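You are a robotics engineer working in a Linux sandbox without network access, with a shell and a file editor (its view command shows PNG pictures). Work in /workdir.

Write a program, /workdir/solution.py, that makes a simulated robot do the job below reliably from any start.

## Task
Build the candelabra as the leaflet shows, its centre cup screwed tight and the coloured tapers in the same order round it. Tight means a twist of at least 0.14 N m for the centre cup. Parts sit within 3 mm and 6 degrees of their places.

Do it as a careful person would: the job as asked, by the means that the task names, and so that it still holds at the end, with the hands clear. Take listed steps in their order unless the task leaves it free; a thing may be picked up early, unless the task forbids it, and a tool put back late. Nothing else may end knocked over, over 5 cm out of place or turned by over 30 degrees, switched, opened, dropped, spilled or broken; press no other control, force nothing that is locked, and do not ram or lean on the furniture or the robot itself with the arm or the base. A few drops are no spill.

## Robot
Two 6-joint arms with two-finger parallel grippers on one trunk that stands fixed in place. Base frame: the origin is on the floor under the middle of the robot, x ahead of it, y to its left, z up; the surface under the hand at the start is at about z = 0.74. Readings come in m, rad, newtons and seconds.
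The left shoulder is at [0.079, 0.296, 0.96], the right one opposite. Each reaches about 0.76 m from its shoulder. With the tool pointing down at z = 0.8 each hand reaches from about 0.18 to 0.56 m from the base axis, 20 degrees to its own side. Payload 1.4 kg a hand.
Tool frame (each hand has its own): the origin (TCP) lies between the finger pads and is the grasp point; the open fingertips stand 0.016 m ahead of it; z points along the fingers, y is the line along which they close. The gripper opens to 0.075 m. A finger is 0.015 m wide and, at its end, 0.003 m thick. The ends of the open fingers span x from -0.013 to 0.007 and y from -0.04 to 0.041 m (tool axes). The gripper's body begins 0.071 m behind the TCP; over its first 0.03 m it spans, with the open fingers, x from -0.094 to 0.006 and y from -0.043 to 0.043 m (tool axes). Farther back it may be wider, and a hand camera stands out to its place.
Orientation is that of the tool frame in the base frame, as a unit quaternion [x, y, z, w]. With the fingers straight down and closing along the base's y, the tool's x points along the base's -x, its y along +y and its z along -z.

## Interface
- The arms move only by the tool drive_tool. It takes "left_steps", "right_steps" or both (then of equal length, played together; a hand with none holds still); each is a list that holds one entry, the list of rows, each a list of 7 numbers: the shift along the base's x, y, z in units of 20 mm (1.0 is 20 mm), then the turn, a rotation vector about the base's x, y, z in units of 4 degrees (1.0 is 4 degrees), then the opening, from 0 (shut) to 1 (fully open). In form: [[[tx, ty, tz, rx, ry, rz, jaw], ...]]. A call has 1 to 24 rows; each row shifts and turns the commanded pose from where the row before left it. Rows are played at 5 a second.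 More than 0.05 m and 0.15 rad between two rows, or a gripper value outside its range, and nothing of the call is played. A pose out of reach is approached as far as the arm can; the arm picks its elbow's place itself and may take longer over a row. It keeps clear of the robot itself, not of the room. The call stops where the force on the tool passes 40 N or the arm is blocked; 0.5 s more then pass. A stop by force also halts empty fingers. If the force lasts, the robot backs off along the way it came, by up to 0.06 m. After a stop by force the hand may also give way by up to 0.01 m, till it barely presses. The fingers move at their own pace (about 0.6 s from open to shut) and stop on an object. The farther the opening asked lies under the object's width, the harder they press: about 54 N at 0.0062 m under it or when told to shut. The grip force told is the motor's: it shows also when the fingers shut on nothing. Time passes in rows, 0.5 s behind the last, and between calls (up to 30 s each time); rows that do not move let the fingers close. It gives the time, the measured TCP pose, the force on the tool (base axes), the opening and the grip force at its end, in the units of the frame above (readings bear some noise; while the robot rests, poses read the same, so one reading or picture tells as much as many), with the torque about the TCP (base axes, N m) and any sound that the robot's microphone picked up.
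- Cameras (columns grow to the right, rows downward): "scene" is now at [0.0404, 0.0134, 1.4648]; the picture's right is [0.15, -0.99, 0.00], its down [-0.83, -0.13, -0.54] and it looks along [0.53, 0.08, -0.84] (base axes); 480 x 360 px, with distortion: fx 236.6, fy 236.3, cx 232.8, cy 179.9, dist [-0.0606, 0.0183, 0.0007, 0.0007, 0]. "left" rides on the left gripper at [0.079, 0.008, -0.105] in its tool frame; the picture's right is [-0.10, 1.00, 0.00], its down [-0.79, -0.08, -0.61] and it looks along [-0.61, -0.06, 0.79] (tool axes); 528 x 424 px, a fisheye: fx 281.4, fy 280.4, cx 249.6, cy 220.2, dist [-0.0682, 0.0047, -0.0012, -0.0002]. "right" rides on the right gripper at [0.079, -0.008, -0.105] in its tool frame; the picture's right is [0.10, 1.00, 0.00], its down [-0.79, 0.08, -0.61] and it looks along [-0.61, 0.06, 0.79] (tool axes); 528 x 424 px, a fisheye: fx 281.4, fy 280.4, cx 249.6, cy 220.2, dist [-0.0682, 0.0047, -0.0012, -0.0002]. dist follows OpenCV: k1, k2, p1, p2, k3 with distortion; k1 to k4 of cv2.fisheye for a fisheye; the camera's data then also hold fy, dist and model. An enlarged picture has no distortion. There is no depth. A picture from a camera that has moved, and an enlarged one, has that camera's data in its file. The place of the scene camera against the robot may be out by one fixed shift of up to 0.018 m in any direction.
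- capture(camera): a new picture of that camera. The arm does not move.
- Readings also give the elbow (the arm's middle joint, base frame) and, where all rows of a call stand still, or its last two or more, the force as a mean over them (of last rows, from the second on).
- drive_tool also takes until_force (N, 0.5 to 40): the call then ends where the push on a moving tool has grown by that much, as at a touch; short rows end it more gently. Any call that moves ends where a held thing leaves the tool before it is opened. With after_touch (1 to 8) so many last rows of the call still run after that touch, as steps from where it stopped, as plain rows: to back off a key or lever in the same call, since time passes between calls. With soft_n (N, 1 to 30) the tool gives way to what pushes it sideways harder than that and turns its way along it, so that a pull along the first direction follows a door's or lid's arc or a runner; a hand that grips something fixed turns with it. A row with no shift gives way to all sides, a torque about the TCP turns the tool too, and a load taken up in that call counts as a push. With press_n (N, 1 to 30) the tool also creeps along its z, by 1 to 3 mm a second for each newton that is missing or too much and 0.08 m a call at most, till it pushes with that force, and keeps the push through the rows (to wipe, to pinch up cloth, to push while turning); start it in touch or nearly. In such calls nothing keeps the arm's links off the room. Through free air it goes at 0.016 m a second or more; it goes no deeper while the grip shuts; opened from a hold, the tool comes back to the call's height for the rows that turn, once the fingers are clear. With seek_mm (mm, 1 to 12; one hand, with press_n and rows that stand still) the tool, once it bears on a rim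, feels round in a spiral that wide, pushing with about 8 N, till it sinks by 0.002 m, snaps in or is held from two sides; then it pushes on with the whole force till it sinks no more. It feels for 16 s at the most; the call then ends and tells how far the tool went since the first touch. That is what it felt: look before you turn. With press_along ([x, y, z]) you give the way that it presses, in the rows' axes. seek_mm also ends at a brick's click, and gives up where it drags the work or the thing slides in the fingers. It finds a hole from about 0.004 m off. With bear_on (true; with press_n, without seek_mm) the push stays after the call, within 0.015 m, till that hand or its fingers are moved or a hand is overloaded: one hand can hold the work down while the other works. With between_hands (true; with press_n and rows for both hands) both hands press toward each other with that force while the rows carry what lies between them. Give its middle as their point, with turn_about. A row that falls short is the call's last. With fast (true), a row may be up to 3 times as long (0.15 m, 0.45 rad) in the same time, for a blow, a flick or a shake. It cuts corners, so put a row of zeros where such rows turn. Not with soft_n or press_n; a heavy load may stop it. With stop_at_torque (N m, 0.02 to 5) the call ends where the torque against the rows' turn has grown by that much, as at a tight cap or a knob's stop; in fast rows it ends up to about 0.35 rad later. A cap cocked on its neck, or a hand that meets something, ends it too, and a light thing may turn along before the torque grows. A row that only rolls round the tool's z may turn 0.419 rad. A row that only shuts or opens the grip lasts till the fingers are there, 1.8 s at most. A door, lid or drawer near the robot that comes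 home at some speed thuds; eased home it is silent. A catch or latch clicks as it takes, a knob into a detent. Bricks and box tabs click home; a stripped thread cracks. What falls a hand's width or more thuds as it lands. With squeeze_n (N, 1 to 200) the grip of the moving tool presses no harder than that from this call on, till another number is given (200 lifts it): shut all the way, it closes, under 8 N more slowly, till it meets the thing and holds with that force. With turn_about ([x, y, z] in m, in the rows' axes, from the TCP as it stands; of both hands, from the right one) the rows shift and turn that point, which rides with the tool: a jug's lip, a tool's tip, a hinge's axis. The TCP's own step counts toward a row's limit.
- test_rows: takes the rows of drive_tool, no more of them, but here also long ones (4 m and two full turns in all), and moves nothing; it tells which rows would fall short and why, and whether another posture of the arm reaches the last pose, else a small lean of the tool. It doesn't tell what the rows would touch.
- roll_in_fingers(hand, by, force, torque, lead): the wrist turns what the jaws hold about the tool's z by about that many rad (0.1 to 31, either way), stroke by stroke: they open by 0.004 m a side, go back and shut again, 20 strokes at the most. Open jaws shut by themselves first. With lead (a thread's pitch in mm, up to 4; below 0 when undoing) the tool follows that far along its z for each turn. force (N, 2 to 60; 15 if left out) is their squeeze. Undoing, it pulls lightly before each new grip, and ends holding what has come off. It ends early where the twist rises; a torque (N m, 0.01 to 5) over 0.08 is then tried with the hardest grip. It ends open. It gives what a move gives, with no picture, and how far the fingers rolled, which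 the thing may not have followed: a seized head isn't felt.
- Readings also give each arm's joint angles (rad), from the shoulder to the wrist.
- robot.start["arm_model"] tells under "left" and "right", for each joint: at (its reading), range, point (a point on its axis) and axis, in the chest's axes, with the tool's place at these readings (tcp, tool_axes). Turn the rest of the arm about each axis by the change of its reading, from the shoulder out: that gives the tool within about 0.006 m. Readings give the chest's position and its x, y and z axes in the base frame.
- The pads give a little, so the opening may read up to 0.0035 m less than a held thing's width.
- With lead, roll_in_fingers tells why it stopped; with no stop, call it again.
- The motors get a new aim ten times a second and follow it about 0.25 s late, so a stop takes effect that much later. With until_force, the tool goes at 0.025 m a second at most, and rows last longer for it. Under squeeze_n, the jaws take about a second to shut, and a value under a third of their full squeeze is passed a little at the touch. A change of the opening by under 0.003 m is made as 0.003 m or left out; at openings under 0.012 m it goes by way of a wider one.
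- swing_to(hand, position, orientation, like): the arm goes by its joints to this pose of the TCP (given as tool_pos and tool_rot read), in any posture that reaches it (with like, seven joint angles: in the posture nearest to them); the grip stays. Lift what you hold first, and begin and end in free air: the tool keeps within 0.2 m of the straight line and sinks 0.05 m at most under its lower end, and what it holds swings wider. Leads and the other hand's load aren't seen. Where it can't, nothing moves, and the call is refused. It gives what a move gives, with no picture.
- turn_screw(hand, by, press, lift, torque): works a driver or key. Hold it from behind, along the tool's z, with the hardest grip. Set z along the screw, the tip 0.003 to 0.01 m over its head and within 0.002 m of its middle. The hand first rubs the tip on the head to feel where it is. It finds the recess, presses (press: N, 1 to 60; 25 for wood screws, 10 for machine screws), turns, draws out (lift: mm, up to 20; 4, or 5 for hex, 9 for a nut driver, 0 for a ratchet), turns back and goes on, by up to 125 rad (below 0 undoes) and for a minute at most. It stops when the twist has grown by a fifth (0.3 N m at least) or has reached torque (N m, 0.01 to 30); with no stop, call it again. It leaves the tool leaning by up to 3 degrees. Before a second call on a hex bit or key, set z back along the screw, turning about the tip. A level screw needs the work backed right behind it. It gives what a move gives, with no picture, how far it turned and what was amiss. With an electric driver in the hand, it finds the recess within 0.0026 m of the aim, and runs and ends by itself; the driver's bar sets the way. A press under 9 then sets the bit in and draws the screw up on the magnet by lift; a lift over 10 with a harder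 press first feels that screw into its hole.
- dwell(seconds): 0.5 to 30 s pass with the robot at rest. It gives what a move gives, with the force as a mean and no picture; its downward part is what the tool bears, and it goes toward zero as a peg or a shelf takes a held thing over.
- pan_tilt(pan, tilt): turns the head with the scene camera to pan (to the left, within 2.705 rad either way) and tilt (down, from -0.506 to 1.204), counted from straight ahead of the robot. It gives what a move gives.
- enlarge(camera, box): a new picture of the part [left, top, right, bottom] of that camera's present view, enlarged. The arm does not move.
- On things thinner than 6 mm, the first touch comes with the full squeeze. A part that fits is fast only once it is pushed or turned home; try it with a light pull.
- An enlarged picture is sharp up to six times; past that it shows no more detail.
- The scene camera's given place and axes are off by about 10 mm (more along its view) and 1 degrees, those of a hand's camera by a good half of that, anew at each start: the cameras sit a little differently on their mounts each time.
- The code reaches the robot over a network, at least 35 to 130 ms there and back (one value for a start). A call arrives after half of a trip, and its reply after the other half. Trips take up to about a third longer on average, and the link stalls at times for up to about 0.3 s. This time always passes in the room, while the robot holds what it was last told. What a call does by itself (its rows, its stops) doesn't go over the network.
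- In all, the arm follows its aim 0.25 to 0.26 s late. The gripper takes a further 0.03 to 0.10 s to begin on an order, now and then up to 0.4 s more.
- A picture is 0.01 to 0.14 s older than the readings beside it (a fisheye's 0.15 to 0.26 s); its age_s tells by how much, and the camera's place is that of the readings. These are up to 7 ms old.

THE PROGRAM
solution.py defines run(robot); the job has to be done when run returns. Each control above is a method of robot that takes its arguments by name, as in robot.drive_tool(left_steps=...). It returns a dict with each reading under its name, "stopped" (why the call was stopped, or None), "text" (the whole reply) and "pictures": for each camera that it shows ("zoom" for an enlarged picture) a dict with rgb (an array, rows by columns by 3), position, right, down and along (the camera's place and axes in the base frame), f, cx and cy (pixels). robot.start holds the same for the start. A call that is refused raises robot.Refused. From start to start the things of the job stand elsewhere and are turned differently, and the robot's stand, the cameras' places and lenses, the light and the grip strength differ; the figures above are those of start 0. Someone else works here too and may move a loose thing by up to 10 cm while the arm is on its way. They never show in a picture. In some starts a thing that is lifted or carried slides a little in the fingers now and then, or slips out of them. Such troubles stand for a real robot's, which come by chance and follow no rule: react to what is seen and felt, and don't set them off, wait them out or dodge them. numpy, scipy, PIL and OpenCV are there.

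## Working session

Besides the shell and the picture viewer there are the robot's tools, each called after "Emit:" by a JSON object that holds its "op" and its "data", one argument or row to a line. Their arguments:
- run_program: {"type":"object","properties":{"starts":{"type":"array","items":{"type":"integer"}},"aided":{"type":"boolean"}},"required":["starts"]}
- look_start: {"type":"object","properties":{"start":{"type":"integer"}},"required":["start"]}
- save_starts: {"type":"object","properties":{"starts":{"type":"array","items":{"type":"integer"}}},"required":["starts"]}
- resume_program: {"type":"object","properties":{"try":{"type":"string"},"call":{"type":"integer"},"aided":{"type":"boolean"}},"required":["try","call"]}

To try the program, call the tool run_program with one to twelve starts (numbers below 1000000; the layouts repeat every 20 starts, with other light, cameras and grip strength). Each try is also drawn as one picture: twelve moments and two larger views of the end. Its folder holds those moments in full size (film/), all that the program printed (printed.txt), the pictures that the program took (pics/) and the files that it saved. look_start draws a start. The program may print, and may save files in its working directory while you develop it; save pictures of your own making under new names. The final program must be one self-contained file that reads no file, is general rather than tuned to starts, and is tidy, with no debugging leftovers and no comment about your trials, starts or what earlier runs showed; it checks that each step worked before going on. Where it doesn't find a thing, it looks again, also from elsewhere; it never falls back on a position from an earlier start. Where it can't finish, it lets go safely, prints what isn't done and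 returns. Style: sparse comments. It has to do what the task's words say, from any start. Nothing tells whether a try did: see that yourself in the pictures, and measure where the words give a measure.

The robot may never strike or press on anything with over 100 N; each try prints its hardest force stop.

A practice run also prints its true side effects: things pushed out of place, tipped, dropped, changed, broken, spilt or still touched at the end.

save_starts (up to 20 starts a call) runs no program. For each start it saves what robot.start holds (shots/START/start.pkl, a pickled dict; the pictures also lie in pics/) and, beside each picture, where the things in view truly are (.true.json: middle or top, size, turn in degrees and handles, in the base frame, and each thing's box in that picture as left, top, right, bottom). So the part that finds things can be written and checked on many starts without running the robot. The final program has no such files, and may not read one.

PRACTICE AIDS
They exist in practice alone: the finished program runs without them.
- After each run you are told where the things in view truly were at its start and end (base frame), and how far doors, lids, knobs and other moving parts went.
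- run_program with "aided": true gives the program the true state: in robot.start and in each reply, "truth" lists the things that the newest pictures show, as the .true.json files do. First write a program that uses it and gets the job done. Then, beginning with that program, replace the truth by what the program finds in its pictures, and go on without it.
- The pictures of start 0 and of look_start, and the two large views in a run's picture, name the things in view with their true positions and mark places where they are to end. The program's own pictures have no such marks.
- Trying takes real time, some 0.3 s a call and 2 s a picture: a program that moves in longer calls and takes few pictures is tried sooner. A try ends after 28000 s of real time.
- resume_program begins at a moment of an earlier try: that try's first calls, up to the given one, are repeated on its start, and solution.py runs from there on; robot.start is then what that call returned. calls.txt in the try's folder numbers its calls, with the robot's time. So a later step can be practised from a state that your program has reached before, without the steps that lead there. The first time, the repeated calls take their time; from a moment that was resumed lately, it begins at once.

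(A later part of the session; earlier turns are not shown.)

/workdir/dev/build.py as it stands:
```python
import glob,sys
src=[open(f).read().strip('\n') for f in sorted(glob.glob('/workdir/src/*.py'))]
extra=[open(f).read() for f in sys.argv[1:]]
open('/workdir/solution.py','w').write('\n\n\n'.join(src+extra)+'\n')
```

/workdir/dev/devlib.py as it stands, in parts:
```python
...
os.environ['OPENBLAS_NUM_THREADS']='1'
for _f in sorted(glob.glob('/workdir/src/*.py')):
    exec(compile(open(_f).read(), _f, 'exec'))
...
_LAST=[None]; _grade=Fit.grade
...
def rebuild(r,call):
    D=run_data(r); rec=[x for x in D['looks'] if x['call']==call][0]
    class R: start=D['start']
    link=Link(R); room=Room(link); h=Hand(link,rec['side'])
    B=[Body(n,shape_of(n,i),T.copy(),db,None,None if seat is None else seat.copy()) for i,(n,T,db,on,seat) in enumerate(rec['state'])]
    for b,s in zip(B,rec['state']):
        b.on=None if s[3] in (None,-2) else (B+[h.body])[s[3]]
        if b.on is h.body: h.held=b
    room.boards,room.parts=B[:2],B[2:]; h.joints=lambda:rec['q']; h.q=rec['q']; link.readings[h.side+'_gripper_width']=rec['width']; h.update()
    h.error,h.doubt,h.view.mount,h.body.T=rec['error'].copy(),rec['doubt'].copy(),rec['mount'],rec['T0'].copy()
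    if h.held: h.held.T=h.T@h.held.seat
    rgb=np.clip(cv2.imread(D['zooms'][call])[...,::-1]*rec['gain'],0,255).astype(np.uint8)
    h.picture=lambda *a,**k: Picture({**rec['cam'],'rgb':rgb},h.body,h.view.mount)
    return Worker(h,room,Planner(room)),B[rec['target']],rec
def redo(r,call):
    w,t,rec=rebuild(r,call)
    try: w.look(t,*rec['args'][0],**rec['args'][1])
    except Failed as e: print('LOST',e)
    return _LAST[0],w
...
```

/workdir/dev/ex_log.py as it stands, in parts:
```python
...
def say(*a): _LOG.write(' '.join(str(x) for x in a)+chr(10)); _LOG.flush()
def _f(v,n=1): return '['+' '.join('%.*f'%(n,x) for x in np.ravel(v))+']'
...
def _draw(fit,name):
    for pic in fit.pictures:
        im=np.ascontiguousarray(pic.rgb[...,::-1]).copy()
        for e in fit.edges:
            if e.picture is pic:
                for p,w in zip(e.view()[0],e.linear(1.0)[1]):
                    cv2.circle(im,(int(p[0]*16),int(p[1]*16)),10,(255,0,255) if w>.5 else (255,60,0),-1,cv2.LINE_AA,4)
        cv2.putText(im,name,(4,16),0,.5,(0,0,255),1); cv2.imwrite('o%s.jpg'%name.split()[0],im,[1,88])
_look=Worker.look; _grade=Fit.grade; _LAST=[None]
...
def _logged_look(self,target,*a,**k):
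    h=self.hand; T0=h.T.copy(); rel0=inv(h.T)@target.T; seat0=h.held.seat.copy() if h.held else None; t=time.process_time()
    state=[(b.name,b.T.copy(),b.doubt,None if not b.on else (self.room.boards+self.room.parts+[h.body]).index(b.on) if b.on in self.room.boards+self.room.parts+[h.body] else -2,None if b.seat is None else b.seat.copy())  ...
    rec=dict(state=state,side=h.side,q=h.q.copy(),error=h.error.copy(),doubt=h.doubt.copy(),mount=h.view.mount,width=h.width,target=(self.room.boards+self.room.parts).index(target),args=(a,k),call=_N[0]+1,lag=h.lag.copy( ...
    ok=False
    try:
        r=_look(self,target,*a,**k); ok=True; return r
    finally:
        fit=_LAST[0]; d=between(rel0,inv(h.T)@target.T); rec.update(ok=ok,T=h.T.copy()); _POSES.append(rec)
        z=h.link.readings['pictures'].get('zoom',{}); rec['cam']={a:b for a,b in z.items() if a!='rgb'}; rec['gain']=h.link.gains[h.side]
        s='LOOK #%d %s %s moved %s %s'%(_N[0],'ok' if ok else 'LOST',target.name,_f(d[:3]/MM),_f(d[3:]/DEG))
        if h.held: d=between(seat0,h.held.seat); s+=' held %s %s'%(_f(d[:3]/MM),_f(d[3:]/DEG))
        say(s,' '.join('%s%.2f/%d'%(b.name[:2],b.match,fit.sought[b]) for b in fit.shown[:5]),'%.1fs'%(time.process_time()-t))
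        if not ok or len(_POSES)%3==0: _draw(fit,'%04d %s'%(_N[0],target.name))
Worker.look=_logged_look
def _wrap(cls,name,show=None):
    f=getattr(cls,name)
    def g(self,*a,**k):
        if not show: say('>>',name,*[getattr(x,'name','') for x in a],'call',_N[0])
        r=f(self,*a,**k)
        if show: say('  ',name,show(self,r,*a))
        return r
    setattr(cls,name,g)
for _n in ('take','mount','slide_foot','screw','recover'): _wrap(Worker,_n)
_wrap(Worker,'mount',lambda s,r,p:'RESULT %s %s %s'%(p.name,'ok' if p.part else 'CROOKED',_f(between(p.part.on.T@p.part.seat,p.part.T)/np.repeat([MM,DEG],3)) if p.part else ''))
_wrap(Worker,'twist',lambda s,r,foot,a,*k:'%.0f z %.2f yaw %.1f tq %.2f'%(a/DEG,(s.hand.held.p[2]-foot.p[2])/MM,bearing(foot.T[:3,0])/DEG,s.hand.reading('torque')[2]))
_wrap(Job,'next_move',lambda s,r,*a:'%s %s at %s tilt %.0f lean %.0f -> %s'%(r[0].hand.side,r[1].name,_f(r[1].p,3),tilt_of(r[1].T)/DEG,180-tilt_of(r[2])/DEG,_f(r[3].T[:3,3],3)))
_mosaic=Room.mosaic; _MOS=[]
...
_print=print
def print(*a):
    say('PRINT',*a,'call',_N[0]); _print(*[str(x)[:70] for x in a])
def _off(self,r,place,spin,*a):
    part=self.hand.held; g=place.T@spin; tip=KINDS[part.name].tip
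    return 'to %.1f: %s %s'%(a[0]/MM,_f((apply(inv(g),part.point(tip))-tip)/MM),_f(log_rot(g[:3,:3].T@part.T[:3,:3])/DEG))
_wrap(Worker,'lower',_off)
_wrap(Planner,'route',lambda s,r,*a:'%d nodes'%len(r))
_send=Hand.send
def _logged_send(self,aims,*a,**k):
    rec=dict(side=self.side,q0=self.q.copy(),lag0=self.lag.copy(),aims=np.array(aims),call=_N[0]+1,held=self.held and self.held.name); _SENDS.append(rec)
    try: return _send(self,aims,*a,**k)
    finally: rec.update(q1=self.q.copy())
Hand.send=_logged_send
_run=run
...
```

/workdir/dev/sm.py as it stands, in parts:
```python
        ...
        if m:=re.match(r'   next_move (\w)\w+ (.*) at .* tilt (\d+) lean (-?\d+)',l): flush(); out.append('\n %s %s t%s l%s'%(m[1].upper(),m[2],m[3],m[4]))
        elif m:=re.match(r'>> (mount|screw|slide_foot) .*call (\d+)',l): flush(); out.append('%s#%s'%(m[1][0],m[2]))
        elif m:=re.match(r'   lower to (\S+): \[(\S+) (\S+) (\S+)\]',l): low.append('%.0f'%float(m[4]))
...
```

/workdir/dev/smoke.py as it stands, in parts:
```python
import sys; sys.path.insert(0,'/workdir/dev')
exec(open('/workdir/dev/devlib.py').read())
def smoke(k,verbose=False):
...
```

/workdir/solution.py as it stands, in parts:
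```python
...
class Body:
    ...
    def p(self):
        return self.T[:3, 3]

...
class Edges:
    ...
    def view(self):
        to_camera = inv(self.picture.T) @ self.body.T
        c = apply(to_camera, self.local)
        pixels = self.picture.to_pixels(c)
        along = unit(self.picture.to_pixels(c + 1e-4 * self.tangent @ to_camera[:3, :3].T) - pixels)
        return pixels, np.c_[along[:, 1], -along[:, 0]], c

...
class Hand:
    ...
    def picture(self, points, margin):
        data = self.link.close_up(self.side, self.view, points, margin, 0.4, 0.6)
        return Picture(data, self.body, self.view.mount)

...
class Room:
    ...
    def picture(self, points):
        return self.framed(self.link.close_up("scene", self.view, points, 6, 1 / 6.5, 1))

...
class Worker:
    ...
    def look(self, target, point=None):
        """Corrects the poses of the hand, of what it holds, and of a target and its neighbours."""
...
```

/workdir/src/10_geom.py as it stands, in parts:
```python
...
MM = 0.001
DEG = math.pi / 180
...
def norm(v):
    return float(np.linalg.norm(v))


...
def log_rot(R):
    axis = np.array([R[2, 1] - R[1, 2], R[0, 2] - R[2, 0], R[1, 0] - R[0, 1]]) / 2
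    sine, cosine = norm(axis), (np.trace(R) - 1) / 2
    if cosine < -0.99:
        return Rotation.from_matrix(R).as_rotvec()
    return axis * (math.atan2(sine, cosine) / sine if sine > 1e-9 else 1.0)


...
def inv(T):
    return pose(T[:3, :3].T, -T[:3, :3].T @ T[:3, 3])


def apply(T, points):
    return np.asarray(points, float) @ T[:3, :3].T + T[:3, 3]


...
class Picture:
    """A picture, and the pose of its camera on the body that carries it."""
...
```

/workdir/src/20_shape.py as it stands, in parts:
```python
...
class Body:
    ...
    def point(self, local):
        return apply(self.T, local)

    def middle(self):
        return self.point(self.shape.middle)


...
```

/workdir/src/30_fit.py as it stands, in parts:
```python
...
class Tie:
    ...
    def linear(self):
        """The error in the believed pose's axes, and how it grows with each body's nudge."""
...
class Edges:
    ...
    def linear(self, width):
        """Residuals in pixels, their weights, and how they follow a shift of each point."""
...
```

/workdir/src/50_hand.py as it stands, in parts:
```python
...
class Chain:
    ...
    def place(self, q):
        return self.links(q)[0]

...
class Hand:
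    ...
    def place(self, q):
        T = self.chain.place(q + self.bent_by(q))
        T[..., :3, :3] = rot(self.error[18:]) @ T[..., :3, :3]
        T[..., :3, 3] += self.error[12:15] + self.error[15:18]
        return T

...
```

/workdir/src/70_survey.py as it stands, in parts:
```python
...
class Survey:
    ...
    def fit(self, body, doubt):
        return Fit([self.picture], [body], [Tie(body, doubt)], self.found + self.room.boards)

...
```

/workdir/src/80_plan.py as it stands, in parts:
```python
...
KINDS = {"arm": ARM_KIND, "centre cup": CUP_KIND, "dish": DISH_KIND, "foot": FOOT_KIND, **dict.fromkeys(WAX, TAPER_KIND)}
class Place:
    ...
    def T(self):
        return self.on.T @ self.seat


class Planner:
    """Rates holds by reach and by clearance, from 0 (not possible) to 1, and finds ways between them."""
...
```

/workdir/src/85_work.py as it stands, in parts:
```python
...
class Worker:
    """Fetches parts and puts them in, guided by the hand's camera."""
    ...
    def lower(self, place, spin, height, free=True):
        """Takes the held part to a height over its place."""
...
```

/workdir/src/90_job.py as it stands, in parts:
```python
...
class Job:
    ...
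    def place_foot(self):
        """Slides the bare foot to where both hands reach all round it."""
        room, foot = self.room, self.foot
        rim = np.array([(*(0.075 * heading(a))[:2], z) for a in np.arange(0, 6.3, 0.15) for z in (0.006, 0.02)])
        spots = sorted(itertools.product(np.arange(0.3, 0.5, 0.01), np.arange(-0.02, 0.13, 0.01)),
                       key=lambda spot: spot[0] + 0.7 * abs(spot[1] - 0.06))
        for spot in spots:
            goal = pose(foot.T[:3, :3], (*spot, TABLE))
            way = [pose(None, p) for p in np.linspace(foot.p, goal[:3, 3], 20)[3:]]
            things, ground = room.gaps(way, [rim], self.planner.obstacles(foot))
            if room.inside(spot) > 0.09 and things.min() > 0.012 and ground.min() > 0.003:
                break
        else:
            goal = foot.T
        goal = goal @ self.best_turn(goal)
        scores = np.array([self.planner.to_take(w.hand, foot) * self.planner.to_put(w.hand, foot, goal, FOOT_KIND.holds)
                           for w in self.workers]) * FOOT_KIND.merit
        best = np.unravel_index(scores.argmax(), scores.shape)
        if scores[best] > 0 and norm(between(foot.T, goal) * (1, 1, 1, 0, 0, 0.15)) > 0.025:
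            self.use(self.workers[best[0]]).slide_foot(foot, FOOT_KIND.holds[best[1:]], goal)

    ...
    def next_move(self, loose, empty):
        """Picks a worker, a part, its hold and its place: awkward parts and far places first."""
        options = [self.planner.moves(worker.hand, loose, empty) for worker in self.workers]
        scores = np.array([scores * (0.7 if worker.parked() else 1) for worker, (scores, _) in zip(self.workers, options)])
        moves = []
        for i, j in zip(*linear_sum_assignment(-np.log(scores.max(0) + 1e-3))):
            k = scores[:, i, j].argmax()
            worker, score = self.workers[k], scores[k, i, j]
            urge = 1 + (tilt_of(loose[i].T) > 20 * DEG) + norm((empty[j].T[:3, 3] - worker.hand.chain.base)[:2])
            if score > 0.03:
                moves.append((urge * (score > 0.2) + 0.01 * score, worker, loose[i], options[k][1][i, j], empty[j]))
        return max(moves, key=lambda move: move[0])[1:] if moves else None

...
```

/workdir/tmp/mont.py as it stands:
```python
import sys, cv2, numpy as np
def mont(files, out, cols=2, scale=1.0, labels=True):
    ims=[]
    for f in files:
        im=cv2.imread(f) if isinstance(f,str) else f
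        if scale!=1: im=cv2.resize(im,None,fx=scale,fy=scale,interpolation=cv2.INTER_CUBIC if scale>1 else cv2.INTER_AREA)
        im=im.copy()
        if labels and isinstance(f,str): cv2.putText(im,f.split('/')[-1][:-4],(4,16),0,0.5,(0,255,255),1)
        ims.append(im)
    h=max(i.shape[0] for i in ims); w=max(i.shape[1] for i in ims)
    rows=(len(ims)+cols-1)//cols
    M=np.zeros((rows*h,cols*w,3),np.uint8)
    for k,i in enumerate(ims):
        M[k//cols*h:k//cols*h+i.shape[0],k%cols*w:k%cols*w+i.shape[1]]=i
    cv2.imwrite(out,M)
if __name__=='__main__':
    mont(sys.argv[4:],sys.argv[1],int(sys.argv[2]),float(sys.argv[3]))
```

```bash
cd /workdir && cat > dev/ed.py <<'E'
def sub(f,a,b,n=1):
    s=open(f).read(); assert a in s,(f,a); open(f,'w').write(s.replace(a,b) if n==0 else s.replace(a,b,n))
def cut(f,a,b,new):
    s=open(f).read(); i=s.index(a); j=s.index(b,i) if b else len(s); open(f,'w').write(s[:i]+new+s[j:])
G,SH,F,PA,H,R,S,P,W,J=['/workdir/src/'+n+'.py' for n in '10_geom 20_shape 30_fit 40_parts 50_hand 60_room 70_survey 80_plan 85_work 90_job'.split()]
X='/workdir/dev/ex_log.py'
E
python3 - <<'E'
exec(open('/workdir/dev/ed.py').read())
cut(J,"        spots = sorted(itertools.product","        for spot in spots:",'''        others = np.array([b.middle()[:2] for b in room.parts if b is not foot] + [(9, 9)])

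        def cost(spot):
            crowding = max(0, 0.19 - np.linalg.norm(others - spot, axis=1).min())
            return spot[0] + 0.7 * abs(spot[1] - 0.06) + 25 * crowding ** 2 + crowding

        spots = sorted(itertools.product(np.arange(0.3, 0.5, 0.01), np.arange(-0.04, 0.17, 0.01)), key=cost)
''')
sub(J,"""            if score > 0.03:
                moves""","""            urge += 10 * max(0, 0.2 - norm((loose[i].middle() - self.foot.p)[:2]))
            if score > 0.03:
                moves""")
sub(X,"""_wrap(Job,'next_move',lambda s,r,*a:'%s""","""_wrap(Job,'next_move',lambda s,r,*a:'none' if not r else '%s""")
cut(X,"def _off(self","_wrap(Planner,'route'","""def _off(self,r,place,spin,*a):
    part=self.hand.held; g=place.T@spin; tip=KINDS[part.name].tip
    return 'to %.1f: %s %s'%(np.ravel(a[0])[-1]/MM,_f((apply(inv(g),part.point(tip))-tip)/MM),_f(log_rot(g[:3,:3].T@part.T[:3,:3])/DEG))+(' R' if len(a)>2 and a[2] else ' C' if len(a)>2 else '')
_wrap(Worker,'lower',_off); _wrap(Worker,'wiggle',_off)
_above=Worker.from_above
def _ab(self,fit,pic,wanted):
    h=self.hand; rel=lambda:apply(inv(wanted[0].T),wanted[-1].point(KINDS[wanted[-1].name].tip)); p0=rel(); r=_above(self,fit,pic,wanted)
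    _POSES2[_N[0]]=dict(head=self.room.head.T.copy(),mount=pic.mount,f=pic.f,centre=pic.centre)
    say('   above',r is not fit,_f((rel()-p0)/MM),' '.join('%s%.2f/%d'%(e.body.name[:2],e.linear(1.0)[1].mean(),len(e.local)) for e in r.edges if e.picture is pic and e.body in wanted)); return r
Worker.from_above=_ab; _POSES2={}
""")
sub(X,"for _n in ('take','mount','slide_foot','screw','recover')","for _n in ('take','mount','slide_foot','screw','lay_down')")
sub(X,"""    for pic in fit.pictures:
        im=""","""    ims=[]
    for pic in fit.pictures:
        im=""")
sub(X,"""        cv2.putText(im,name,(4,16),0,.5,(0,0,255),1); cv2.imwrite('o%s.jpg'%name.split()[0],im,[1,88])""","""        cv2.putText(im,name,(4,16),0,.5,(0,0,255),1); ims.append(im)
    H=max(i.shape[0] for i in ims); cv2.imwrite('o%s.jpg'%name.split()[0],np.hstack([np.pad(i,((0,H-i.shape[0]),(0,0),(0,0))) for i in ims]),[1,88])""")
sub(X,"z=h.link.readings['pictures'].get('zoom',{}); rec['cam']={a:b for a,b in z.items() if a!='rgb'}; rec['gain']=h.link.gains[h.side]","rec['cam']=_CALLS[rec['call']-1][2]['pictures'].get('zoom',{}); rec['gain']=h.link.gains[h.side]; rec['gain2']=h.link.gains['scene']; rec['above']=_POSES2.get(_N[0])")
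sub(X,"s='LOOK #%d %s %s moved %s %s'%(_N[0],","s='LOOK #%d %s %s moved %s %s'%(rec['call'],")
sub(X,"_draw(fit,'%04d %s'%(_N[0],target.name))","_draw(fit,'%04d %s'%(rec['call'],target.name))")
sub(X,"""    say('PRINT',*a,'call',_N[0]); _print(*[str(x)[:70] for x in a])""","""    say('PRINT',*a,'call',_N[0])
    if not str(a[0]).startswith('Trouble'): _print(*[str(x)[:70] for x in a])""")
sub('dev/devlib.py',"    return Worker(h,room,Planner(room)),","""    if rec.get('above'):
        A=rec['above']; room.head.T=A['head'].copy(); rgb2=np.clip(cv2.imread(D['zooms'][call+1])[...,::-1]*rec['gain2'],0,255).astype(np.uint8)
        room.picture=lambda *a: Picture({'rgb':rgb2,'f':A['f'][0],'cx':A['centre'][0],'cy':A['centre'][1]},room.head,A['mount'])
    elif len(rec['args'][0])>1: rec['args']=(rec['args'][0][:1],{})
    return Worker(h,room,Planner(room)),""")
sub('dev/sm.py',"""re.match(r'   lower to (\\S+): \\[(\\S+) (\\S+) (\\S+)\\]',l): low.append('%.0f'%float(m[4]))""","""re.match(r'   (?:lower|wiggle) to (\\S+): \\[(\\S+) (\\S+) (\\S+)\\]',l): low.append(l[-2].lower()*('wig' in l)+'%.0f'%float(m[4]))""")
sub('dev/sm.py',"(mount|screw|slide_foot)","(mount|screw|slide_foot|lay_down)")
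E
(python3 dev/smoke.py 13 14 2 5 3 4 > tmp/s1.txt 2>&1 &) ; timeout 570 python3 dev/smoke.py 16 17 8 9 10 19 > tmp/s2.txt 2>&1; sleep 5; cat tmp/s1.txt tmp/s2.txt | cut -c1-220
```

```text
13 57s sim 831 calls 440 [0.33 0.14] La3La0La2La1*~La4Lc3Ld0Rd2Rd4Rd3Rd2Ld2Lw6Ry4Rb4Ro3Rp3Lt4 ['The candelabra is built.'] [3.9 4.  2.3]
14 44s sim 791 calls 427 [0.38 0.06] La7La2La2La1*~La6Lc3Rd4Rd4Rd3Rd2Rd2Rd0Rw3Rb4Rt4Rp3Ry3Ro3 ['The candelabra is built.'] [2.3 3.  2.3]
2 32s sim 759 calls 415 [0.3901 0.0701] La2La4La2La1La2Lc3Rd3Rd4Rd3Rd0Rd2Rd4Rw3Rt6Rb4Ry3Rp5Ro3 ['The candelabra is built.'] [1.3 4.  2.2]
5 43s sim 784 calls 422 [0.34   0.1601] La6La3La0La1La2Lc3Rd4Rd4Rd3Rd2Rd2Ld0Lw4Lt3Lb6Ly6Lp5Lo4 ['The candelabra is built.'] [3.  3.  1.8]
3 32s sim 757 calls 412 [0.3502 0.0598] La4La4La2La1La1Lc3Rd4Rd4Rd3Rd2Rd2Rd0Rw3Ry4Rt3Ro3Rb3Rp3 ['The candelabra is built.'] [1.2 4.  1.9]
4 43s sim 820 calls 436 [0.39   0.1001] La3La2La2La1*La3Lc3Rd3Rd4Rd3Ld2Ld3Rd3Rw4Rt6Ry4Rb3Ro3Rp3 ['The candelabra is built.'] [2.6 4.  2.1]
16 49s sim 773 calls 418 [0.4001 0.1601] La6La1La2La3La5Lc3Ld2Rd3Rd4Rd4Rd3Ld3Lw6Rb4Ro4Rp5Lt4Ly8 ['The candelabra is built.'] [5.9 4.  2.4]
17 49s sim 799 calls 431 [0.34 0.04] La3La3La2La0*~La1Lc3Rd3Rd3Rd2Rd2Rd2Rd2Rw3Ry4Ro3Rt3Rp3Rb3 ['The candelabra is built.'] [2.5 4.  2.2]
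8 33s sim 761 calls 415 [0.3302 0.06  ] La5La3La1La2La1Lc3Rd3Rd4Rd3Rd2Rd2Rd0Rw3Rt4Ry3Rb3Ro3Rp3 ['The candelabra is built.'] [1.7 4.  2.1]
9 41s sim 794 calls 423 [0.3401 0.1201] La6La1La3La1La2Lc3Ld2Rd2Rd3Rd3Rd2Ld0Lw6Rb4Rt6Ry4Rp3Ro3 ['The candelabra is built.'] [2.7 4.  2. ]
10 35s sim 757 calls 414 [0.35 0.09] La5La3La0La3La2Lc3Ld2Ld4Rd2Rd3Rd3Rd0Rw3Rt6Ry4Rb3Ro3Rp3 ['The candelabra is built.'] [4.6 4.  2.5]
19 47s sim 780 calls 420 [0.3998 0.0897] La4La3La1La2La1Lc3Ld3Rd3Rd4Rd2Ld4Rd2Rw4Rt6Ry4Rb4Ro3Rp5 ['The candelabra is built.'] [4.4 4.  4.2]
```

```bash
cd /workdir && python3 dev/build.py dev/ex_log.py && cd tmp && python3 -c "
exec(open('../solution.py').read()); say('a',1); print('x')" && cd .. && python3 - <<'E'
exec(open('/workdir/dev/devlib.py').read())
for r,c in (('014_start6',421),('014_start23',860)):
    fit,w=redo(r,c); print([round(b.match,2) for b in fit.shown])
# exercise from_above with the hand picture standing in for the scene one
w,t,rec=rebuild('014_start6',43); w.room.head.T=w.hand.view.T.copy(); p=w.hand.picture()
w.room.picture=lambda *a: Picture({**rec['cam'],'rgb':p.rgb},w.room.head,np.eye(4))
w.look(t,rec['args'][0][0],True); print(len(_LAST[0].pictures),_LAST[0].match)
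E
```

```text
x
[np.float64(0.81), np.float64(0.73), np.float64(0.75), 0.0, np.float64(0.66), np.float64(0.65), 0.0]
[np.float64(0.78), np.float64(0.76), np.float64(0.51), np.float64(0.79), np.float64(0.7), np.float64(0.81), 0.0]
2 0.7709737229308888
```

Emit:
{"op": "run_program", "data": {
  "starts": [20,21,22,23,29,33,34,36]
}}

```text
start 20: the program ran to its end; ended at 68 s after 54 calls; force stops 0; side effects: cand arm4 is still touched; picture: runs/016_start20/film.png
truly, at the start (base frame, m): candelabra foot middle [0.446, 0.162, 0.794], turned 50.0 degrees; candelabra arm middle [0.351, 0.454, 0.78], turned 98.0 degrees; candelabra arm middle [0.402, 0.462, 0.78], turned 98.0 degrees; candelabra arm middle [0.454, 0.469, 0.78], turned 98.0 degrees; candelabra arm middle [0.505, 0.477, 0.78], turned 98.0 degrees; candelabra arm middle [0.556, 0.484, 0.78], turned 98.0 degrees; drip dish middle [0.34, -0.047, 0.754], turned 91.0 degrees; blue taper middle [0.56, -0.165, 0.807], turned -90.0 degrees; drip dish middle [0.326, -0.139, 0.754], turned -1.0 degrees; teal taper middle [0.5, -0.097, 0.807], turned -90.0 degrees; drip dish middle [0.505, -0.298, 0.752], turned 149.0 degrees; yellow taper middle [0.56, -0.233, 0.807], turned -90.0 degrees; drip dish middle [0.447, -0.029, 0.752], turned -70.0 degrees; orange taper middle [0.5, -0.233, 0.807], turned -90.0 degrees; drip dish middle [0.425, -0.165, 0.754], turned -90.0 degrees; pink taper middle [0.56, -0.097, 0.807], turned -90.0 degrees
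truly, at the end (base frame, m): candelabra foot middle [0.353, 0.149, 0.794], turned 53.0 degrees; candelabra arm middle [0.351, 0.454, 0.78], turned 98.0 degrees; candelabra arm middle [0.402, 0.462, 0.78], turned 98.0 degrees; candelabra arm middle [0.454, 0.469, 0.78], turned 98.0 degrees; candelabra arm middle [0.505, 0.477, 0.78], turned 98.0 degrees; candelabra arm middle [0.365, 0.154, 0.875], turned 8.0 degrees; drip dish middle [0.34, -0.047, 0.754], turned 91.0 degrees; blue taper middle [0.56, -0.165, 0.807], turned -90.0 degrees; drip dish middle [0.326, -0.139, 0.754], turned -1.0 degrees; teal taper middle [0.5, -0.097, 0.807], turned -90.0 degrees; drip dish middle [0.505, -0.298, 0.752], turned 149.0 degrees; yellow taper middle [0.56, -0.233, 0.807], turned -90.0 degrees; drip dish middle [0.447, -0.029, 0.752], turned -70.0 degrees; orange taper middle [0.5, -0.233, 0.807], turned -90.0 degrees; drip dish middle [0.425, -0.165, 0.754], turned -90.0 degrees; pink taper middle [0.56, -0.097, 0.807], turned -90.0 degrees
Not done: arm not in place, arm not in place, arm not in place, arm not in place

start 21: the program ran to its end; ended at 2733 s after 1688 calls; force stops 1, the hardest at 40 N; side effects: cand arm3 is still touched; picture: runs/016_start21/film.png
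truly, at the start (base frame, m): candelabra foot middle [0.526, -0.028, 0.794], turned -1.0 degrees; candelabra arm middle [0.406, 0.278, 0.78], turned 95.0 degrees; candelabra arm middle [0.457, 0.282, 0.78], turned 95.0 degrees; candelabra arm middle [0.509, 0.287, 0.78], turned 95.0 degrees; candelabra arm middle [0.561, 0.291, 0.78], turned 95.0 degrees; candelabra arm middle [0.613, 0.295, 0.78], turned 95.0 degrees; drip dish middle [0.391, -0.236, 0.754], turned -93.0 degrees; blue taper middle [0.606, -0.333, 0.807], turned -93.0 degrees; drip dish middle [0.386, -0.321, 0.754], turned -93.0 degrees; teal taper middle [0.549, -0.262, 0.807], turned -93.0 degrees; drip dish middle [0.381, -0.406, 0.754], turned -93.0 degrees; yellow taper middle [0.602, -0.401, 0.807], turned -93.0 degrees; drip dish middle [0.475, -0.241, 0.754], turned -93.0 degrees; orange taper middle [0.542, -0.398, 0.807], turned -93.0 degrees; drip dish middle [0.471, -0.326, 0.754], turned -93.0 degrees; pink taper middle [0.609, -0.265, 0.807], turned -93.0 degrees
truly, at the end (base frame, m): candelabra foot middle [0.416, 0.004, 0.794], turned -4.0 degrees; candelabra arm middle [0.485, 0.021, 0.839], turned 14.0 degrees; candelabra arm middle [0.37, -0.051, 0.839], turned -130.0 degrees; candelabra arm middle [0.35, 0.03, 0.839], turned 158.0 degrees; candelabra arm middle [0.124, 0.523, 0.978], turned -28.0 degrees; candelabra arm middle [0.421, 0.075, 0.839], turned 86.0 degrees; drip dish middle [0.391, -0.236, 0.754], turned -93.0 degrees; blue taper middle [0.606, -0.333, 0.807], turned -93.0 degrees; drip dish middle [0.386, -0.321, 0.754], turned -93.0 degrees; teal taper middle [0.549, -0.262, 0.807], turned -93.0 degrees; drip dish middle [0.381, -0.406, 0.754], turned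 -93.0 degrees; yellow taper middle [0.602, -0.401, 0.807], turned -93.0 degrees; drip dish middle [0.475, -0.241, 0.754], turned -93.0 degrees; orange taper middle [0.542, -0.398, 0.807], turned -93.0 degrees; drip dish middle [0.471, -0.326, 0.754], turned -93.0 degrees; pink taper middle [0.609, -0.265, 0.807], turned -93.0 degrees
Not done: arm not in place, centre cup not in place, dish not in place, dish not

start 22: the program ran to its end; ended at 1069 s after 720 calls; force stops 0; side effects: none; picture: runs/016_start22/film.png
truly, at the start (base frame, m): candelabra foot middle [0.497, 0.048, 0.794], turned 27.0 degrees; candelabra arm middle [0.366, 0.442, 0.78], turned 90.0 degrees; candelabra arm middle [0.418, 0.442, 0.78], turned 90.0 degrees; candelabra arm middle [0.47, 0.443, 0.78], turned 90.0 degrees; candelabra arm middle [0.522, 0.443, 0.78], turned 90.0 degrees; candelabra arm middle [0.626, 0.385, 0.759], turned 100.0 degrees; drip dish middle [0.398, -0.119, 0.754], turned 98.0 degrees; blue taper middle [0.61, -0.221, 0.807], turned -91.0 degrees; drip dish middle [0.377, -0.244, 0.754], turned -50.0 degrees; teal taper middle [0.551, -0.151, 0.807], turned -91.0 degrees; drip dish middle [0.389, -0.35, 0.752], turned 20.0 degrees; yellow taper middle [0.608, -0.289, 0.807], turned -91.0 degrees; drip dish middle [0.477, -0.133, 0.754], turned -91.0 degrees; orange taper middle [0.548, -0.287, 0.807], turned -91.0 degrees; drip dish middle [0.475, -0.218, 0.754], turned -91.0 degrees; pink taper middle [0.611, -0.153, 0.807], turned -91.0 degrees
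truly, at the end (base frame, m): candelabra foot middle [0.428, 0.135, 0.794], turned 30.0 degrees; candelabra arm middle [0.42, 0.064, 0.839], turned -96.0 degrees; candelabra arm middle [0.493, 0.107, 0.839], turned -24.0 degrees; candelabra arm middle [0.358, 0.12, 0.839], turned -168.0 degrees; candelabra arm middle [0.475, 0.188, 0.839], turned 48.0 degrees; candelabra arm middle [0.392, 0.197, 0.839], turned 120.0 degrees; drip dish middle [0.417, 0.027, 0.858], turned 179.0 degrees; blue taper middle [0.609, -0.22, 0.807], turned -91.0 degrees; drip dish middle [0.527, 0.092, 0.858], turned -61.0 degrees; teal taper middle [0.55, -0.15, 0.807], turned -91.0 degrees; drip dish middle [0.321, 0.112, 0.858], turned -158.0 degrees; yellow taper middle [0.607, -0.288, 0.807], turned -91.0 degrees; drip dish middle [0.428, 0.136, 0.887], turned -34.0 degrees; orange taper middle [0.547, -0.286, 0.807], turned -91.0 degrees; drip dish middle [0.501, 0.216, 0.858], turned -103.0 degrees; pink taper middle [0.61, -0.152, 0.807], turned -91.0 degrees
Not done: white not in place, yellow not in place, orange not in place, pink not

start 23: the program ran to its end; ended at 855 s after 614 calls; force stops 0; side effects: none; picture: runs/016_start23/film.png
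truly, at the start (base frame, m): candelabra foot middle [0.516, 0.082, 0.794], turned -45.0 degrees; candelabra arm middle [0.341, 0.357, 0.78], turned 90.0 degrees; candelabra arm middle [0.393, 0.357, 0.78], turned 90.0 degrees; candelabra arm middle [0.445, 0.357, 0.78], turned 90.0 degrees; candelabra arm middle [0.497, 0.357, 0.78], turned 90.0 degrees; candelabra arm middle [0.603, 0.405, 0.765], turned -83.0 degrees; drip dish middle [0.341, -0.136, 0.754], turned -5.0 degrees; blue taper middle [0.558, -0.276, 0.807], turned -93.0 degrees; drip dish middle [0.338, -0.263, 0.754], turned -93.0 degrees; teal taper middle [0.502, -0.205, 0.807], turned -93.0 degrees; drip dish middle [0.333, -0.348, 0.754], turned -93.0 degrees; yellow taper middle [0.554, -0.344, 0.807], turned -93.0 degrees; drip dish middle [0.428, -0.183, 0.754], turned -93.0 degrees; orange taper middle [0.494, -0.341, 0.807], turned -93.0 degrees; drip dish middle [0.423, -0.268, 0.754], turned -93.0 degrees; pink taper middle [0.562, -0.208, 0.807], turned -93.0 degrees
truly, at the end (base frame, m): candelabra foot middle [0.358, 0.057, 0.794], turned -29.0 degrees; candelabra arm middle [0.393, 0.119, 0.839], turned 61.0 degrees; candelabra arm middle [0.367, -0.014, 0.839], turned -83.0 degrees; candelabra arm middle [0.428, 0.043, 0.839], turned -11.0 degrees; candelabra arm middle [0.31, 0.11, 0.839], turned 133.0 degrees; candelabra arm middle [0.294, 0.027, 0.839], turned -155.0 degrees; drip dish middle [0.466, 0.036, 0.858], turned 12.0 degrees; blue taper middle [0.558, -0.276, 0.807], turned -93.0 degrees; drip dish middle [0.372, -0.051, 0.858], turned 25.0 degrees; teal taper middle [0.502, -0.205, 0.807], turned -93.0 degrees; drip dish middle [0.259, 0.011, 0.858], turned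 39.0 degrees; yellow taper middle [0.554, -0.344, 0.807], turned -93.0 degrees; drip dish middle [0.428, -0.183, 0.754], turned -93.0 degrees; orange taper middle [0.494, -0.341, 0.807], turned -93.0 degrees; drip dish middle [0.423, -0.268, 0.754], turned -93.0 degrees; pink taper middle [0.562, -0.208, 0.807], turned -93.0 degrees
Not done: dish not in place, dish not in place, white not in place, yellow not i

start 29: the program ran to its end; ended at 1038 s after 735 calls; force stops 0; side effects: none; picture: runs/016_start29/film.png
truly, at the start (base frame, m): candelabra foot middle [0.442, 0.15, 0.794], turned 177.0 degrees; candelabra arm middle [0.357, 0.332, 0.759], turned 93.0 degrees; candelabra arm middle [0.386, 0.481, 0.78], turned 97.0 degrees; candelabra arm middle [0.437, 0.488, 0.78], turned 97.0 degrees; candelabra arm middle [0.489, 0.494, 0.78], turned 97.0 degrees; candelabra arm middle [0.541, 0.5, 0.78], turned 97.0 degrees; drip dish middle [0.34, -0.08, 0.754], turned -90.0 degrees; blue taper middle [0.56, -0.165, 0.807], turned -90.0 degrees; drip dish middle [0.34, -0.165, 0.754], turned -90.0 degrees; teal taper middle [0.5, -0.097, 0.807], turned -90.0 degrees; drip dish middle [0.33, -0.272, 0.754], turned -121.0 degrees; yellow taper middle [0.56, -0.233, 0.807], turned -90.0 degrees; drip dish middle [0.431, -0.052, 0.754], turned -178.0 degrees; orange taper middle [0.5, -0.233, 0.807], turned -90.0 degrees; drip dish middle [0.425, -0.165, 0.754], turned -90.0 degrees; pink taper middle [0.56, -0.097, 0.807], turned -90.0 degrees
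truly, at the end (base frame, m): candelabra foot middle [0.382, 0.099, 0.794], turned -145.0 degrees; candelabra arm middle [0.45, 0.12, 0.839], turned 17.0 degrees; candelabra arm middle [0.423, 0.04, 0.839], turned -55.0 degrees; candelabra arm middle [0.34, 0.042, 0.839], turned -127.0 degrees; candelabra arm middle [0.315, 0.121, 0.839], turned 161.0 degrees; candelabra arm middle [0.383, 0.17, 0.839], turned 89.0 degrees; drip dish middle [0.34, -0.08, 0.754], turned -90.0 degrees; blue taper middle [0.56, -0.165, 0.807], turned -90.0 degrees; drip dish middle [0.34, -0.165, 0.754], turned -90.0 degrees; teal taper middle [0.5, -0.097, 0.807], turned -90.0 degrees; drip dish middle [0.279, 0.133, 0.858], turned -115.0 degrees; yellow taper middle [0.56, -0.233, 0.807], turned -90.0 degrees; drip dish middle [0.431, -0.052, 0.754], turned -178.0 degrees; orange taper middle [0.5, -0.233, 0.807], turned -90.0 degrees; drip dish middle [0.425, -0.165, 0.754], turned -90.0 degrees; pink taper middle [0.56, -0.097, 0.807], turned -90.0 degrees
Not done: dish not in place, dish not in place, dish not in place, dish not in p

start 33: the program ran to its end; ended at 1121 s after 818 calls; force stops 0; side effects: none; picture: runs/016_start33/film.png
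truly, at the start (base frame, m): candelabra foot middle [0.469, 0.126, 0.794], turned 169.0 degrees; candelabra arm middle [0.308, 0.452, 0.78], turned 89.0 degrees; candelabra arm middle [0.359, 0.451, 0.78], turned 89.0 degrees; candelabra arm middle [0.411, 0.45, 0.78], turned 89.0 degrees; candelabra arm middle [0.53, 0.52, 0.758], turned -99.0 degrees; candelabra arm middle [0.591, 0.296, 0.765], turned 76.0 degrees; drip dish middle [0.348, -0.052, 0.754], turned 179.0 degrees; blue taper middle [0.556, -0.168, 0.807], turned -91.0 degrees; drip dish middle [0.336, -0.165, 0.754], turned -91.0 degrees; teal taper middle [0.497, -0.099, 0.807], turned -91.0 degrees; drip dish middle [0.331, -0.269, 0.754], turned -145.0 degrees; yellow taper middle [0.555, -0.236, 0.807], turned -91.0 degrees; drip dish middle [0.422, -0.081, 0.754], turned -91.0 degrees; orange taper middle [0.495, -0.235, 0.807], turned -91.0 degrees; drip dish middle [0.425, -0.206, 0.754], turned -95.0 degrees; pink taper middle [0.557, -0.1, 0.807], turned -91.0 degrees
truly, at the end (base frame, m): candelabra foot middle [0.356, 0.142, 0.794], turned -178.0 degrees; candelabra arm middle [0.289, 0.117, 0.839], turned -160.0 degrees; candelabra arm middle [0.312, 0.198, 0.839], turned 128.0 degrees; candelabra arm middle [0.396, 0.201, 0.839], turned 56.0 degrees; candelabra arm middle [0.359, 0.07, 0.839], turned -88.0 degrees; candelabra arm middle [0.425, 0.122, 0.839], turned -16.0 degrees; drip dish middle [0.416, 0.233, 0.858], turned -123.0 degrees; blue taper middle [0.555, -0.167, 0.807], turned -91.0 degrees; drip dish middle [0.36, 0.033, 0.858], turned -73.0 degrees; teal taper middle [0.496, -0.099, 0.807], turned -91.0 degrees; drip dish middle [0.254, 0.104, 0.858], turned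 -65.0 degrees; yellow taper middle [0.555, -0.235, 0.807], turned -91.0 degrees; drip dish middle [0.356, 0.141, 0.887], turned -2.0 degrees; orange taper middle [0.495, -0.235, 0.807], turned -91.0 degrees; drip dish middle [0.288, 0.227, 0.858], turned 50.0 degrees; pink taper middle [0.556, -0.099, 0.807], turned -91.0 degrees
Not done: white not in place, yellow not in place, orange not in place, pink not

start 34: the program ran to its end; ended at 585 s after 497 calls; force stops 0; side effects: none; picture: runs/016_start34/film.png
truly, at the start (base frame, m): candelabra foot middle [0.506, 0.02, 0.794], turned 127.0 degrees; candelabra arm middle [0.357, 0.354, 0.759], turned -26.0 degrees; candelabra arm middle [0.435, 0.354, 0.78], turned 85.0 degrees; candelabra arm middle [0.487, 0.35, 0.78], turned 85.0 degrees; candelabra arm middle [0.538, 0.345, 0.78], turned 85.0 degrees; candelabra arm middle [0.671, 0.319, 0.753], turned -116.0 degrees; drip dish middle [0.378, -0.257, 0.754], turned -88.0 degrees; blue taper middle [0.601, -0.333, 0.807], turned -88.0 degrees; drip dish middle [0.381, -0.342, 0.754], turned -88.0 degrees; teal taper middle [0.538, -0.267, 0.807], turned -88.0 degrees; drip dish middle [0.385, -0.427, 0.754], turned -88.0 degrees; yellow taper middle [0.604, -0.401, 0.807], turned -88.0 degrees; drip dish middle [0.511, -0.203, 0.752], turned -146.0 degrees; orange taper middle [0.544, -0.403, 0.807], turned -88.0 degrees; drip dish middle [0.466, -0.338, 0.754], turned -88.0 degrees; pink taper middle [0.598, -0.265, 0.807], turned -88.0 degrees
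truly, at the end (base frame, m): candelabra foot middle [0.404, 0.051, 0.794], turned 140.0 degrees; candelabra arm middle [0.358, -0.004, 0.839], turned -130.0 degrees; candelabra arm middle [0.408, 0.122, 0.839], turned 86.0 degrees; candelabra arm middle [0.337, 0.077, 0.839], turned 158.0 degrees; candelabra arm middle [0.473, 0.068, 0.839], turned 14.0 degrees; candelabra arm middle [0.671, 0.319, 0.753], turned -116.0 degrees; drip dish middle [0.378, -0.257, 0.754], turned -88.0 degrees; blue taper middle [0.601, -0.333, 0.807], turned -88.0 degrees; drip dish middle [0.381, -0.342, 0.754], turned -88.0 degrees; teal taper middle [0.538, -0.267, 0.807], turned -88.0 degrees; drip dish middle [0.385, -0.427, 0.754], turned -88.0 degrees; yellow taper middle [0.604, -0.401, 0.807], turned -88.0 degrees; drip dish middle [0.511, -0.203, 0.752], turned -146.0 degrees; orange taper middle [0.544, -0.403, 0.807], turned -88.0 degrees; drip dish middle [0.466, -0.338, 0.754], turned -88.0 degrees; pink taper middle [0.598, -0.265, 0.807], turned -88.0 degrees
Not done: arm not in place, centre cup not in place, dish not in place, dish not

start 36: the program ran to its end; ended at 632 s after 463 calls; force stops 0; side effects: none; picture: runs/016_start36/film.png
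truly, at the start (base frame, m): candelabra foot middle [0.491, 0.184, 0.794], turned 61.0 degrees; candelabra arm middle [0.384, 0.364, 0.758], turned -110.0 degrees; candelabra arm middle [0.443, 0.507, 0.78], turned 90.0 degrees; candelabra arm middle [0.495, 0.507, 0.78], turned 90.0 degrees; candelabra arm middle [0.547, 0.507, 0.78], turned 90.0 degrees; candelabra arm middle [0.661, 0.53, 0.765], turned 99.0 degrees; drip dish middle [0.39, -0.03, 0.754], turned -90.0 degrees; blue taper middle [0.61, -0.115, 0.807], turned -90.0 degrees; drip dish middle [0.39, -0.115, 0.754], turned -90.0 degrees; teal taper middle [0.55, -0.047, 0.807], turned -90.0 degrees; drip dish middle [0.575, -0.247, 0.753], turned -165.0 degrees; yellow taper middle [0.61, -0.183, 0.807], turned -90.0 degrees; drip dish middle [0.475, -0.03, 0.754], turned -90.0 degrees; orange taper middle [0.55, -0.183, 0.807], turned -90.0 degrees; drip dish middle [0.475, -0.115, 0.754], turned -90.0 degrees; pink taper middle [0.61, -0.047, 0.807], turned -90.0 degrees
truly, at the end (base frame, m): candelabra foot middle [0.41, 0.108, 0.794], turned 52.0 degrees; candelabra arm middle [0.43, 0.039, 0.839], turned -74.0 degrees; candelabra arm middle [0.351, 0.067, 0.839], turned -146.0 degrees; candelabra arm middle [0.354, 0.151, 0.839], turned 142.0 degrees; candelabra arm middle [0.434, 0.175, 0.839], turned 70.0 degrees; candelabra arm middle [0.481, 0.105, 0.839], turned -2.0 degrees; drip dish middle [0.39, -0.03, 0.754], turned -90.0 degrees; blue taper middle [0.61, -0.115, 0.807], turned -90.0 degrees; drip dish middle [0.39, -0.115, 0.754], turned -90.0 degrees; teal taper middle [0.55, -0.047, 0.807], turned -90.0 degrees; drip dish middle [0.32, 0.046, 0.858], turned -175.0 degrees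; yellow taper middle [0.61, -0.183, 0.807], turned -90.0 degrees; drip dish middle [0.475, -0.03, 0.754], turned -90.0 degrees; orange taper middle [0.55, -0.183, 0.807], turned -90.0 degrees; drip dish middle [0.475, -0.115, 0.754], turned -90.0 degrees; pink taper middle [0.61, -0.047, 0.807], turned -90.0 degrees
Not done: dish not in place, dish not in place, dish not in place, dish not in p
```

```bash
cd /workdir && ls runs | tail -20 && tail -n1 runs/016*/log.txt | cut -c1-200 && wc -l src/*.py
```

```text
011_start1
011_start3
012_start1
012_start3
013_start20
013_start21
013_start23
013_start6
014_start20
014_start21
014_start23
014_start6
016_start20
016_start21
016_start22
016_start23
016_start29
016_start33
016_start34
016_start36
==> runs/016_start20/log.txt <==
real 162.9410924911499

==> runs/016_start21/log.txt <==
real 5715.665202379227

==> runs/016_start22/log.txt <==
real 2379.5673274993896

==> runs/016_start23/log.txt <==
real 1952.3727369308472

==> runs/016_start29/log.txt <==
real 2300.580148458481

==> runs/016_start33/log.txt <==
real 2570.002484560013

==> runs/016_start34/log.txt <==
real 1430.2193615436554

==> runs/016_start36/log.txt <==
real 1411.1593685150146
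   188 src/10_geom.py
   179 src/20_shape.py
   318 src/30_fit.py
   125 src/40_parts.py
   289 src/50_hand.py
    97 src/60_room.py
   288 src/70_survey.py
   201 src/80_plan.py
   313 src/85_work.py
   222 src/90_job.py
  2220 total
```

```bash
cd /workdir && cat dev/sm.py && python3 dev/sm.py 016 | cut -c1-300 | wc
```

```text
import sys,re,glob
# compact story of runs
for d in sorted(sum([glob.glob(f'/workdir/runs/{a}*') for a in sys.argv[1:]],[])):
    out=[]; low=[]
    def flush():
        if low: out.append('('+' '.join(low)+')'); low.clear()
    for l in open(d+'/log.txt'):
        if m:=re.match(r'   next_move (\w)\w+ (.*) at .* tilt (\d+) lean (-?\d+)',l): flush(); out.append('\n %s %s t%s l%s'%(m[1].upper(),m[2],m[3],m[4]))
        elif m:=re.match(r'>> (mount|screw|slide_foot|lay_down) .*call (\d+)',l): flush(); out.append('%s#%s'%(m[1][0],m[2]))
        elif m:=re.match(r'   (?:lower|wiggle) to (\S+): \[(\S+) (\S+) (\S+)\]',l): low.append(l[-2].lower()*('wig' in l)+'%.0f'%float(m[4]))
        elif m:=re.match(r'   mount RESULT .*? (ok|CROOKED)(.*)',l): flush(); out.append(m[1])
        elif m:=re.match(r'LOOK #(\d+) LOST (\w+)',l): flush(); out.append('LOST#%s'%m[1])
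        elif m:=re.match(r'PRINT (.*) call (\d+)',l): flush(); out.append('[%s#%s]'%(m[1].replace('Trouble: ','').replace('the ','').replace(' is not where it was expected','?')[:40],m[2]))
        elif m:=re.match(r'SURVEY call (\d+) found (\d+) members (\d+)',l): flush(); out.append('S%s/%s'%(m[2],m[3]))
        elif m:=re.match(r'   twist (\S+) z (\S+) yaw \S+ tq (\S+)',l):
            if float(m[3])>.25: out.append('tq%s@%s'%(m[3],m[2]))
        elif 'sound' in l: flush(); out.append('SOUND'+l.split()[0])
        elif l.startswith('Traceback'): out.append('CRASH')
    flush(); print(d.split('/')[-1],' '.join(out))
     76    1298    6400
```

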